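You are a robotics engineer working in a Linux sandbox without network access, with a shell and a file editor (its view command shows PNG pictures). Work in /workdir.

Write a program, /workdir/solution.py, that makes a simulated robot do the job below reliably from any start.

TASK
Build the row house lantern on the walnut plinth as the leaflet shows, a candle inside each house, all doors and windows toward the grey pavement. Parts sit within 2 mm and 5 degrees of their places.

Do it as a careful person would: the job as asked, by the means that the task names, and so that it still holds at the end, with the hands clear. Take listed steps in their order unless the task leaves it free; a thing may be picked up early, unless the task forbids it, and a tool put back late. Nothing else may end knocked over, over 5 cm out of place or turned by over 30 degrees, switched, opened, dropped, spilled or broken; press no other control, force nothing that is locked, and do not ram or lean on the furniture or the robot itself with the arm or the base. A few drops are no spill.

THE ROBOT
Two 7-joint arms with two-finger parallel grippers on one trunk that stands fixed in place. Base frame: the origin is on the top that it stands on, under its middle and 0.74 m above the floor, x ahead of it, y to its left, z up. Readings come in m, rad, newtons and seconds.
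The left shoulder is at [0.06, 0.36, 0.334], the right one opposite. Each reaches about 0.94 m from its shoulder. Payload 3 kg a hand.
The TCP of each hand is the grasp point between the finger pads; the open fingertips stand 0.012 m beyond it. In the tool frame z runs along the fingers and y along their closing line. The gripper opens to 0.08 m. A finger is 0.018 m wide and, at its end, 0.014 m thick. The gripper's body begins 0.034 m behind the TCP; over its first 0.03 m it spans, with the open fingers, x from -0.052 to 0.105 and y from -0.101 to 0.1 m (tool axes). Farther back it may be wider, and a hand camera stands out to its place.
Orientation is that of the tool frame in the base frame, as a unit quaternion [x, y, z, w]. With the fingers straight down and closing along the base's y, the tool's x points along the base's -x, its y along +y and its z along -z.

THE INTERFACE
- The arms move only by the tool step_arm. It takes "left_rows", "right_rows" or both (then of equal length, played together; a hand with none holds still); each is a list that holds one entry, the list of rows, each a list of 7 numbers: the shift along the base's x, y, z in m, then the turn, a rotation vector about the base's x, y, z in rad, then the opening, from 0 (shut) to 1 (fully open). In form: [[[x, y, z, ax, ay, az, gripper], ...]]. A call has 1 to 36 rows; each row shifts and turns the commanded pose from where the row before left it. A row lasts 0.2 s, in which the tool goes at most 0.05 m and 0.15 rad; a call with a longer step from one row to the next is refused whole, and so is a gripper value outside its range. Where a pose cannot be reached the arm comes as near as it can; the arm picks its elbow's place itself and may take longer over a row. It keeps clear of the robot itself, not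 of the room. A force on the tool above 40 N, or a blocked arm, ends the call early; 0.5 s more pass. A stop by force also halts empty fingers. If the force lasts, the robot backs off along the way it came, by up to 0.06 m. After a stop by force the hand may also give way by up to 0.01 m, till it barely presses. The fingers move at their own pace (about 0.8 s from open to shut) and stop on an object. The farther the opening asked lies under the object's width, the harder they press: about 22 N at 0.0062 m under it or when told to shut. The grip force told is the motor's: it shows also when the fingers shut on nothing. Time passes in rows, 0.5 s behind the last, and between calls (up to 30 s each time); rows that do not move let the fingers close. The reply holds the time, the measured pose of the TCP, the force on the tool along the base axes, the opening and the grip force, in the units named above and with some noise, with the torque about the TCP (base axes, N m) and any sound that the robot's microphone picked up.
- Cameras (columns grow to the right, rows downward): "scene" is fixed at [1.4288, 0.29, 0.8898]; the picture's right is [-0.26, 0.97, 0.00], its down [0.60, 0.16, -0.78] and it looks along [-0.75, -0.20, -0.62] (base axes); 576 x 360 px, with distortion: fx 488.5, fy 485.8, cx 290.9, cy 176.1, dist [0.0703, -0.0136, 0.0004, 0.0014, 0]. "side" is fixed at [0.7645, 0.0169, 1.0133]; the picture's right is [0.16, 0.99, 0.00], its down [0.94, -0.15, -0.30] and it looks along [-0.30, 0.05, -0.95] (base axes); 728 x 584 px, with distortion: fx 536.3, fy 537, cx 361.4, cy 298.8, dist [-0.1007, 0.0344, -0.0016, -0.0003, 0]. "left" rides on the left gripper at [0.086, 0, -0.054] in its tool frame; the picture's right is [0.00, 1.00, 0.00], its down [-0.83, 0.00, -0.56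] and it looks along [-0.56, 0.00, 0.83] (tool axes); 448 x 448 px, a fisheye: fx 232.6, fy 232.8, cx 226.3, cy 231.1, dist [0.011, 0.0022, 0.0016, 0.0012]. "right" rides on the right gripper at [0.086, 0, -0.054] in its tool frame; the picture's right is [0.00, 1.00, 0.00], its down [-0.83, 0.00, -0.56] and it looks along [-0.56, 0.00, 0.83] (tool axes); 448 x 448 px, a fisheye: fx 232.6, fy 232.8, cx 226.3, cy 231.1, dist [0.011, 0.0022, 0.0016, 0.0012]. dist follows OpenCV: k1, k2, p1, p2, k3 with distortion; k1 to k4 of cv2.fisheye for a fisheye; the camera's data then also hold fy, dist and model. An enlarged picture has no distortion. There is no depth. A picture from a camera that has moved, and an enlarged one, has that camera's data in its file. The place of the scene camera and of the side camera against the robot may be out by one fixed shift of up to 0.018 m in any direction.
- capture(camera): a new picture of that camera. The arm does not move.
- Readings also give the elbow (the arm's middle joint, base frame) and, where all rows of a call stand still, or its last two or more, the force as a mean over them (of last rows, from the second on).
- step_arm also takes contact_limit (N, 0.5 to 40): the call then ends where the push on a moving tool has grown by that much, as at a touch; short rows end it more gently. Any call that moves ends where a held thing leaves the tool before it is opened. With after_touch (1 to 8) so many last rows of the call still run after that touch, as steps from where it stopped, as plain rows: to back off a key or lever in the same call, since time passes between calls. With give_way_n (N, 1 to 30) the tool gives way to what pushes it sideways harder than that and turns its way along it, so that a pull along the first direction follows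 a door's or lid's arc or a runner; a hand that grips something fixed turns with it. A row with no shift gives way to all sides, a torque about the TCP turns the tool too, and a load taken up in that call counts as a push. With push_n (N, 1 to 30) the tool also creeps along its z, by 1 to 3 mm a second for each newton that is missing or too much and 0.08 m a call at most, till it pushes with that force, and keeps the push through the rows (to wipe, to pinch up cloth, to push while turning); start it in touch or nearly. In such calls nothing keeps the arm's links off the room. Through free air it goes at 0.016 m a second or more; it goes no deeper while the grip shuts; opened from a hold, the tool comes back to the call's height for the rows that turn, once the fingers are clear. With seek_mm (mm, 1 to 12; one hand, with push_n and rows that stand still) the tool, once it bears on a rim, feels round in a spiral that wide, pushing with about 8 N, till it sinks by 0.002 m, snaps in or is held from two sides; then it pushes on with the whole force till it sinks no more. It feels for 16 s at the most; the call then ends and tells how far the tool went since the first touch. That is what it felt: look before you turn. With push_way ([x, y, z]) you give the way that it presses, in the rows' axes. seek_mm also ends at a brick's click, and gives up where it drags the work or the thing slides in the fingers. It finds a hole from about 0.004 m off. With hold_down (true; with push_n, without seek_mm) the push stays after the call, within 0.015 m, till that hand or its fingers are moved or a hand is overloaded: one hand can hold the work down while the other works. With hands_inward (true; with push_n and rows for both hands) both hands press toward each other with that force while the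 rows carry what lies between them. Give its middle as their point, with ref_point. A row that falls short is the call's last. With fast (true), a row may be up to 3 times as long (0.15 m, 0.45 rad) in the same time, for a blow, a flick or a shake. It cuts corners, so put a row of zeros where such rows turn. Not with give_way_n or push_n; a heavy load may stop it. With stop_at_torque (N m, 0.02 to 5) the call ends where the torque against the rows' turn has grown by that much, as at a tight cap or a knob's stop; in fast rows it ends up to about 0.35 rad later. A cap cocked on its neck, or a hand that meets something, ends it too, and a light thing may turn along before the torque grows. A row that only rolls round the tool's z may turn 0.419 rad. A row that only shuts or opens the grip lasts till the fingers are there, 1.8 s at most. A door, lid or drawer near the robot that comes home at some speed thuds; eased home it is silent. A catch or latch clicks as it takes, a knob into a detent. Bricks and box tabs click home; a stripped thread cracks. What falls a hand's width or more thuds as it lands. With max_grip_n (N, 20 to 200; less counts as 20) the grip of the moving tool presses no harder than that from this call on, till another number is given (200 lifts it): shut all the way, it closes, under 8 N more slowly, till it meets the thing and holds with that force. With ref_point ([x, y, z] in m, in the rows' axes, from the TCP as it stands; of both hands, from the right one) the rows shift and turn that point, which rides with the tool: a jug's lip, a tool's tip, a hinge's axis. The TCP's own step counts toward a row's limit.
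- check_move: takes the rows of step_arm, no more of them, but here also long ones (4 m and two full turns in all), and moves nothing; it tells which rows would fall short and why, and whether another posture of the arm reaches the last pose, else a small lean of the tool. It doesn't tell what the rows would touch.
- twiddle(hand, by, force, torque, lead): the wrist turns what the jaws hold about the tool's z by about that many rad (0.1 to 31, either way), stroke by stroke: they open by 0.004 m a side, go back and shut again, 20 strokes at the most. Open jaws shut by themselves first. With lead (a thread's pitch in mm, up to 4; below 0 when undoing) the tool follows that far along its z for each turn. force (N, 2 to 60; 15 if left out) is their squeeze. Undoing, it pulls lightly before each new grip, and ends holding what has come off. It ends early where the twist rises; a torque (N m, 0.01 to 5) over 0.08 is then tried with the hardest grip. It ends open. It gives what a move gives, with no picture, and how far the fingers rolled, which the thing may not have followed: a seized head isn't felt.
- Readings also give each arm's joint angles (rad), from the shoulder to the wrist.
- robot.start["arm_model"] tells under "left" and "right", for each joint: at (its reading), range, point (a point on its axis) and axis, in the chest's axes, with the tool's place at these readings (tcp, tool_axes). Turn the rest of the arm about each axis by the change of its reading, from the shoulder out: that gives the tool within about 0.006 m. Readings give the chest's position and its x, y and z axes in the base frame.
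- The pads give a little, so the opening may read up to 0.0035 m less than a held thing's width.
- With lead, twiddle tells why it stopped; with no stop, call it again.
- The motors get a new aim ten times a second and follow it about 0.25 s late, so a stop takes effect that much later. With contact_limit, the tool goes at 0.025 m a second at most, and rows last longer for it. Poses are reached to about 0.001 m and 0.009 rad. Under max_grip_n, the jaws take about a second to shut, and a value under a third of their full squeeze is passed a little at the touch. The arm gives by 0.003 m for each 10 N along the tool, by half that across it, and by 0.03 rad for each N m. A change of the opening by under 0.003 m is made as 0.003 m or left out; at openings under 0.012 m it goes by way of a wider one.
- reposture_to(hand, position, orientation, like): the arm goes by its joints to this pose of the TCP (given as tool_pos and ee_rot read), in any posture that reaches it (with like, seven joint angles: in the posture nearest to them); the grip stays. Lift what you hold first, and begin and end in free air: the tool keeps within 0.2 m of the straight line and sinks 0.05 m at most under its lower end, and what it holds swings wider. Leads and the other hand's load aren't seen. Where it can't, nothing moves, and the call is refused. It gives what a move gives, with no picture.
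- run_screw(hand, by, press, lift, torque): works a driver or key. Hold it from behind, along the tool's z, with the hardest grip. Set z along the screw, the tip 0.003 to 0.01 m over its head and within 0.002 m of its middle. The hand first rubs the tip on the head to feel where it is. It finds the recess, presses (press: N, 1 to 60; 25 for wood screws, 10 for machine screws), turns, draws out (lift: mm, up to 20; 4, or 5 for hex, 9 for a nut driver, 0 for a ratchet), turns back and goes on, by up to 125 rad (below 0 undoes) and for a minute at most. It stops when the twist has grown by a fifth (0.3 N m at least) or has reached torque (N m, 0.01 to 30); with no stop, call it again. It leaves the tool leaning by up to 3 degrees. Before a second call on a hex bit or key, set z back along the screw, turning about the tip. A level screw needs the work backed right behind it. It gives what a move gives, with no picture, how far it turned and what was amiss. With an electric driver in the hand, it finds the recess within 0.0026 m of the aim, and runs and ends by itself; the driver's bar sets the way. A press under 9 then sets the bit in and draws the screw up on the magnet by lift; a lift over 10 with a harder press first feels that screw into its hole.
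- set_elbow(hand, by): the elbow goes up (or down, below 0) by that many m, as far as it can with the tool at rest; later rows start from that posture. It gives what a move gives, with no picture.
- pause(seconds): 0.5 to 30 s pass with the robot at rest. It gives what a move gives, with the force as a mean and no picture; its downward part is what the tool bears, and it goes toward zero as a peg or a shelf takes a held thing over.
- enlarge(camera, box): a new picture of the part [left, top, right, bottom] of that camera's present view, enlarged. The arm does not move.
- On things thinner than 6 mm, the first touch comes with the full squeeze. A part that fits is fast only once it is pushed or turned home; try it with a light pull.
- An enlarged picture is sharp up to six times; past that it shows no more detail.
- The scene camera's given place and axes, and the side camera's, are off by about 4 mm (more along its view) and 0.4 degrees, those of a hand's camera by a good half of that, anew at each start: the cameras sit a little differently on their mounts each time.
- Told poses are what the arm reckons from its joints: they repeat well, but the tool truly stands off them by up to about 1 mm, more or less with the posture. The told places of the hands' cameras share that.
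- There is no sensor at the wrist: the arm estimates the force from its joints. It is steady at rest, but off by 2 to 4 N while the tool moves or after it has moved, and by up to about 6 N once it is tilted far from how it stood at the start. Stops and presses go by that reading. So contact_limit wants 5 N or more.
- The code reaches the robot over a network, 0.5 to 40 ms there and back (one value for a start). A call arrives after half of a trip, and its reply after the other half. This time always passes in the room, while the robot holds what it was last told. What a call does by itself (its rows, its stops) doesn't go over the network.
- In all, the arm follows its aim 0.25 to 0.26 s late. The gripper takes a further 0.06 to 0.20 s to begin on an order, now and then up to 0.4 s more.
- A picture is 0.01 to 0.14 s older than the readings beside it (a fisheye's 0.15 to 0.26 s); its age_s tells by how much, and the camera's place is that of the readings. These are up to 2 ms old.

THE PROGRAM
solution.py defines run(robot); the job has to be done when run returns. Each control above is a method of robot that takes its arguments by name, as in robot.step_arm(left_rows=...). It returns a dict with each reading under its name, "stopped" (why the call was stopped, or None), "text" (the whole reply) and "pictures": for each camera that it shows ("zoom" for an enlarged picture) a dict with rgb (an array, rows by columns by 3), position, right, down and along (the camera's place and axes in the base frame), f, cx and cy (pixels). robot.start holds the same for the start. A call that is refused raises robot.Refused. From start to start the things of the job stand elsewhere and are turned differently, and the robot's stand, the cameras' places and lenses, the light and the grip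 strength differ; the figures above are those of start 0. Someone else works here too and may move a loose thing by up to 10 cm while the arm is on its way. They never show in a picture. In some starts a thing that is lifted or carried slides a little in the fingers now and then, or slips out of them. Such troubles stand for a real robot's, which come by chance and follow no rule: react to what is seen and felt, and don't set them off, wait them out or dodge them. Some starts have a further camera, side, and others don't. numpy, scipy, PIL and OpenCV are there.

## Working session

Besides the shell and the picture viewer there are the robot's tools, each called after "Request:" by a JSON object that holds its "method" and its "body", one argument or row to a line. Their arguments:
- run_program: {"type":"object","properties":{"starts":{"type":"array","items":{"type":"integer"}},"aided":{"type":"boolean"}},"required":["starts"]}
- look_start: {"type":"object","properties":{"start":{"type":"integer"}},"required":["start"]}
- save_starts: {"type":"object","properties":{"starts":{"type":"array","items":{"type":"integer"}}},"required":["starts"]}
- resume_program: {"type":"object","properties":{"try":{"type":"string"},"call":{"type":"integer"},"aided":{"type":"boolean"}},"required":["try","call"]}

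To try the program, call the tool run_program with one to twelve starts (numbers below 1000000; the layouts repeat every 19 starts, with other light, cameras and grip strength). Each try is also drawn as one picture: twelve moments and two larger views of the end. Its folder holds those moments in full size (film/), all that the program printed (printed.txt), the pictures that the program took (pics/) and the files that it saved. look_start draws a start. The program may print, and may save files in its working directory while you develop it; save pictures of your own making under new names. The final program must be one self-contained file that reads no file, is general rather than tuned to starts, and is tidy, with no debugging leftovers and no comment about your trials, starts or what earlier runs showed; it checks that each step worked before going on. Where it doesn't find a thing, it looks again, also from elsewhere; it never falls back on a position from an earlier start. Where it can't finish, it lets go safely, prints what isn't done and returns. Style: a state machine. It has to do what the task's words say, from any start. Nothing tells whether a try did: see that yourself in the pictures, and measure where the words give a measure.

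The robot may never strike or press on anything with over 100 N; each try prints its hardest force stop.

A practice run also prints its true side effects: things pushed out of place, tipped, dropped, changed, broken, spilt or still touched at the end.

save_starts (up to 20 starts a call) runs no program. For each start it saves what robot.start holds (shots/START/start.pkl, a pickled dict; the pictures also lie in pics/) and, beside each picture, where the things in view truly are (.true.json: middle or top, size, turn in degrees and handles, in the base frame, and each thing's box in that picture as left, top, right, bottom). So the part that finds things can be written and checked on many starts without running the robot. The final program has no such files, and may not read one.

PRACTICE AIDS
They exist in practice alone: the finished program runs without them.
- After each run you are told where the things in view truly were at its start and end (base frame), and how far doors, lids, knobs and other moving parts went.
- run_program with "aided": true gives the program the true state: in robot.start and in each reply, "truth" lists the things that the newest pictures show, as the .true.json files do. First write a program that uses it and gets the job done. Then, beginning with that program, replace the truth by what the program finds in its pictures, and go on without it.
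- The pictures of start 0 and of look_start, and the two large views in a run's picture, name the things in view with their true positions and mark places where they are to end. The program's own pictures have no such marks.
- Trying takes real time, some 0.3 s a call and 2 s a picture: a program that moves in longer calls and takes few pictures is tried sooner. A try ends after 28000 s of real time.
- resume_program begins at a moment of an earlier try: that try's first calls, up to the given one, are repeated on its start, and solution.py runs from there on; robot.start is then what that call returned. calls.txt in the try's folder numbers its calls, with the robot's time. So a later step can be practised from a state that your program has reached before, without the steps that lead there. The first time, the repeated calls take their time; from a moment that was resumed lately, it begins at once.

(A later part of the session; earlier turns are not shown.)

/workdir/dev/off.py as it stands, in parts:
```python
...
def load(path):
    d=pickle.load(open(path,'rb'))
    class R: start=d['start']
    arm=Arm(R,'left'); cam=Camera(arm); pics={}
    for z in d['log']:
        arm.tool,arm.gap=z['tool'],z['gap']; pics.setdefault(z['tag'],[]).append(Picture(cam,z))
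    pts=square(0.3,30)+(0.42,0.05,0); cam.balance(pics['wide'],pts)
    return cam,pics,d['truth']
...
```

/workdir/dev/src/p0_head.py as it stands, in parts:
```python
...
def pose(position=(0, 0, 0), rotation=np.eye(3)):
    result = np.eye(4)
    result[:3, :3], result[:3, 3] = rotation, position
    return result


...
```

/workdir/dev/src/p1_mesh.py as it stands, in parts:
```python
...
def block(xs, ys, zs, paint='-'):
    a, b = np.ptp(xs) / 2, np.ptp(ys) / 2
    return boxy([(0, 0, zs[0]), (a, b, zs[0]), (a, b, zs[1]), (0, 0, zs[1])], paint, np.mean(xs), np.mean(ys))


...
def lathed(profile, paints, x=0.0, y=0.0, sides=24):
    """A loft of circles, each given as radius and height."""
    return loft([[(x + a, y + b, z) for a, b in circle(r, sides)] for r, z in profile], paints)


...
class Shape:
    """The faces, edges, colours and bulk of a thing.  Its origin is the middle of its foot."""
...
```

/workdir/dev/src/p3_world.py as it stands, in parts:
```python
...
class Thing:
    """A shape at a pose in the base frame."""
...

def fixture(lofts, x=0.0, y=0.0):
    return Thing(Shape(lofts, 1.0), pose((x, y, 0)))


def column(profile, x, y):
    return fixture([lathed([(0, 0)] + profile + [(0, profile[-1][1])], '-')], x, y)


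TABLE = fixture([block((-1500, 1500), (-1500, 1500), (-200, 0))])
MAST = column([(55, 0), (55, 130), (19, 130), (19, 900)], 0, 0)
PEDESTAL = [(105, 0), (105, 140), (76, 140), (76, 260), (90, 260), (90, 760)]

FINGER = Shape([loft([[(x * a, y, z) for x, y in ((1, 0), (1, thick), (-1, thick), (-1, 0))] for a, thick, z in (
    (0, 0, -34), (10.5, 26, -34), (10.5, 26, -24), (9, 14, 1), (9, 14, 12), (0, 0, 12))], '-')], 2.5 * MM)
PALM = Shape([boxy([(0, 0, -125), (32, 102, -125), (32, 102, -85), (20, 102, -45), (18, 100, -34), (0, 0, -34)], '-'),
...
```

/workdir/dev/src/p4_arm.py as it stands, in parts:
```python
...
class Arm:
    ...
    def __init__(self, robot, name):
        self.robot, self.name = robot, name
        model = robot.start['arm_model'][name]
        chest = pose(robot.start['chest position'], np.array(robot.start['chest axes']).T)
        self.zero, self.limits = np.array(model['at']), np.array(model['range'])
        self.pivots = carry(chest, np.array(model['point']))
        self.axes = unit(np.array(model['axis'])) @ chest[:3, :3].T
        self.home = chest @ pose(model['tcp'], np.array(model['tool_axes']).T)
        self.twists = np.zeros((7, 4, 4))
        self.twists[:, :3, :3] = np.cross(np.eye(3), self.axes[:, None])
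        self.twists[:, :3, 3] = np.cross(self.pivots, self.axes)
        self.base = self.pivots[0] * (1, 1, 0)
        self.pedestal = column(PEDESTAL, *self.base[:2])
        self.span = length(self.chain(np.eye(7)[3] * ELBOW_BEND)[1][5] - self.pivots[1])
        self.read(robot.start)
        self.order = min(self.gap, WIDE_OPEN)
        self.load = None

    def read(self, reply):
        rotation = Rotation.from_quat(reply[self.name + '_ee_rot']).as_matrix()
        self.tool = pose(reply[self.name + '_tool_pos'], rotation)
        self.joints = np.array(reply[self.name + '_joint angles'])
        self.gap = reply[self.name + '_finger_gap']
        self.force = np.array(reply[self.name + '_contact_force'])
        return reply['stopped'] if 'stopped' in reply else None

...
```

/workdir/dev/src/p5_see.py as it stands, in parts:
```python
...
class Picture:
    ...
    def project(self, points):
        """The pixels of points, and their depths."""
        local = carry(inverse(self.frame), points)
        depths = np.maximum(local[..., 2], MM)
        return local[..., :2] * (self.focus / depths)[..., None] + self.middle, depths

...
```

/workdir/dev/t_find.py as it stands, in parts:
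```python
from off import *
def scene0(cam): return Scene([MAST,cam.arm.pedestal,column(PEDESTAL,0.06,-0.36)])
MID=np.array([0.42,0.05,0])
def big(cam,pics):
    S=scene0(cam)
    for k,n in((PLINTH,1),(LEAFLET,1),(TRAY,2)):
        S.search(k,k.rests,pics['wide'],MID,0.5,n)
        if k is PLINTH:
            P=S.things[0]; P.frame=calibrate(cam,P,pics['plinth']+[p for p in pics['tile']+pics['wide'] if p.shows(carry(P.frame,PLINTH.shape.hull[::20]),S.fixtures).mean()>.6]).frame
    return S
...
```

View /tmp/a.png

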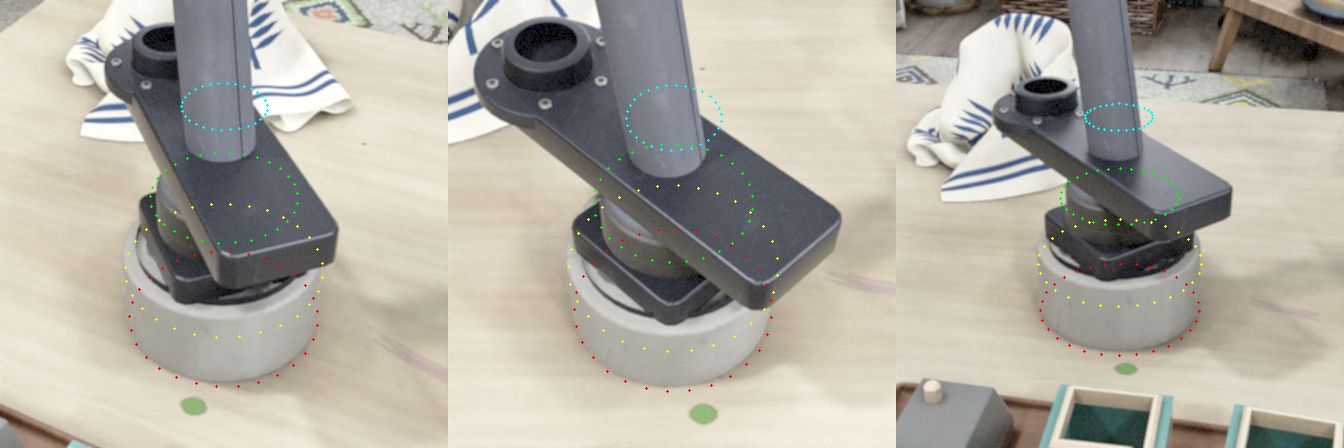

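```bash
cd /workdir/dev; cat > t_mast2.py <<'E'
from off import *
d=pickle.load(open('/workdir/runs/013_start6/log.pkl','rb')); P=[]
for z in d['log']:
    z=dict(z)
    for k in ('position','right','down','along'): z[k]=np.array(z[k])
    z.pop('model',None); z['fy']=z['f']; P.append(z)
for n,uv in dict(fl=[(225,256),(314,287),(267,210)],fr=[(338,228),(394,215),(336,187)],flb=[(225,282),(314,308),(267,233)],sq=[(178,285),(223,303),(212,262)],ring=[(163,40),(99,45),(149,87)],screw=[(131,85),(97,103),(141,121)],poleft=[(220,143),(220,150),(218,148)]).items():
    r=least_squares(lambda x:np.concatenate([project(p,x)-(447-np.array(u)) for p,u in zip(P,uv)]),[0,0,.1]); print(n,(r.x*1e3).round(),r.fun.round())
E
python3 t_mast2.py
```

```text
fl [ 73. -26. 110.] [-0.  1. -2.  1.  3. -1.]
fr [ 71.  24. 108.] [ 0. -1. -0.  1.  0.  0.]
flb [ 74. -26.  97.] [-1.  1. -1. -0.  2. -1.]
sq [ 31. -31.  60.] [-4.  3. -0. -3.  3. -0.]
ring [-74.  -5. 126.] [-2.  0.  0. -1.  1.  1.]
screw [-51. -26. 118.] [-6.  2.  1. -5.  4.  4.]
poleft [ -2.  -1. 109.] [-0.  1.  0. -1. -1. -1.]
```

```bash
cd /workdir/dev; python3 - <<'E'
p='src/p3_world.py'; s=open(p).read()
old=s[s.index("def fixture("):s.index("FINGER = ")]
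new='''def fixture(lofts, x=0.0, y=0.0):
    return Thing(Shape(lofts, 1.0), pose((x, y, 0)))


def column(profile, x=0.0):
    return lathed([(0, profile[0][1]), *profile, (0, profile[-1][1])], '-', x)


TABLE = fixture([block((-1500, 1500), (-1500, 1500), (-200, 0))])
MAST = fixture([column([(52, 0), (52, 64), (32, 64), (32, 113), (18, 113), (18, 900)]),
                block((-74, 77), (-30, 30), (92, 114)), column([(41, 92), (41, 130)], -74)])
PEDESTAL = column([(105, 0), (105, 140), (76, 140), (76, 260), (90, 260), (90, 760)])

'''
s=s.replace(old,new); open(p,'w').write(s)
p='src/p4_arm.py'; s=open(p).read()
s=s.replace("column(PEDESTAL, *self.base[:2])","fixture([PEDESTAL], *self.base[:2])"); open(p,'w').write(s)
p='t_find.py'; s=open(p).read()
s=s.replace("column(PEDESTAL,0.06,-0.36)","fixture([PEDESTAL],0.06,-0.36)").replace(".mean()>.6]).frame",".mean()>.6],S.fixtures).frame"); open(p,'w').write(s)
E
export OMP_NUM_THREADS=1 OPENBLAS_NUM_THREADS=1; (timeout 550 python3 t_plan.py 6 11 12 0 1 2 3 4 5 > /tmp/p1.txt &  timeout 550 python3 t_plan.py 14 18 7 8 9 10 13 15 16 17 > /tmp/p2.txt; wait); cat /tmp/p1.txt /tmp/p2.txt
```

```text
6 118 18s  mansard r l90 r0 tilt-10 m6.0>tilt-10 m6.0 7s;
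11 103 20s  mansard r l90 r0 tilt-10 m6.0>tilt-10 m6.0 8s;
12 120 29s STAGE teal grou l0 r8 tilt-10 m6.0>tilt-10 m6.0 12s;  mansard r l50 r4 tilt10 m6.0>tilt10 m6.0 4s;  tree l0 r0 tilt30 m6.0>tilt30 m6.0 6s;
0 170 12s 
1 -95 14s  teal grou l50 r1 tilt-20 m6.0>tilt-20 m6.0 2s;  tree l0 r1 tilt-20 m6.0>tilt-20 m6.0 5s;
2 -11 15s  mansard r l90 r1 tilt0 m6.0>tilt0 m6.0 5s;
3 -31 28s STAGE teal grou l0 r8 tilt-10 m6.0>tilt-10 m6.0 12s;  mansard r l90 r1 tilt-10 m6.0>tilt-10 m6.0 5s;  tree l0 r0 tilt30 m6.0>tilt30 m6.0 4s;
4 114 18s  mansard r l90 r1 tilt0 m6.0>tilt0 m6.0 6s;  tree l0 r0 tilt30 m6.0>tilt30 m6.0 4s;
5 -66 21s  mansard r l90 r1 tilt0 m6.0>tilt0 m6.0 6s;  tree l0 r0 tilt30 m6.0>tilt30 m6.0 5s;
14 156 16s  mansard r l50 r4 tilt10 m6.0>tilt10 m6.0 7s;
18 -15 19s  mansard r l50 r4 tilt10 m3.5>tilt10 m6.0 6s;  tree l0 r0 tilt30 m6.0>tilt30 m6.0 5s;
7 150 12s  tree l0 r0 tilt30 m6.0>tilt30 m6.0 5s;
8 -128 53s STAGE teal grou l0 r13 tilt-10 m6.0>tilt-10 m6.0 12s; STAGE mansard r l90 r1 tilt0 m6.0>tilt0 m6.0 28s;  tree l0 r0 tilt30 m6.0>tilt30 m6.0 5s;
9 136 13s  tree l0 r0 tilt30 m6.0>tilt30 m6.0 5s;
10 -92 18s  mansard r l90 r1 tilt0 m6.0>tilt0 m6.0 5s;  tree l0 r0 tilt30 m6.0>tilt30 m6.0 4s;
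13 -167 16s  mansard r l90 r2 tilt-20 m6.0>tilt-20 m6.0 6s;
15 -76 20s  mansard r l90 r1 tilt0 m6.0>tilt0 m6.0 6s;  tree l0 r0 tilt30 m6.0>tilt30 m6.0 4s;
16 -14 17s  mansard r l90 r1 tilt-10 m6.0>tilt-10 m6.0 5s;  tree l0 r0 tilt30 m6.0>tilt30 m6.0 4s;
17 -49 18s  mansard r l90 r1 tilt0 m6.0>tilt0 m6.0 6s;  tree l0 r0 tilt30 m6.0>tilt30 m6.0 5s;
```

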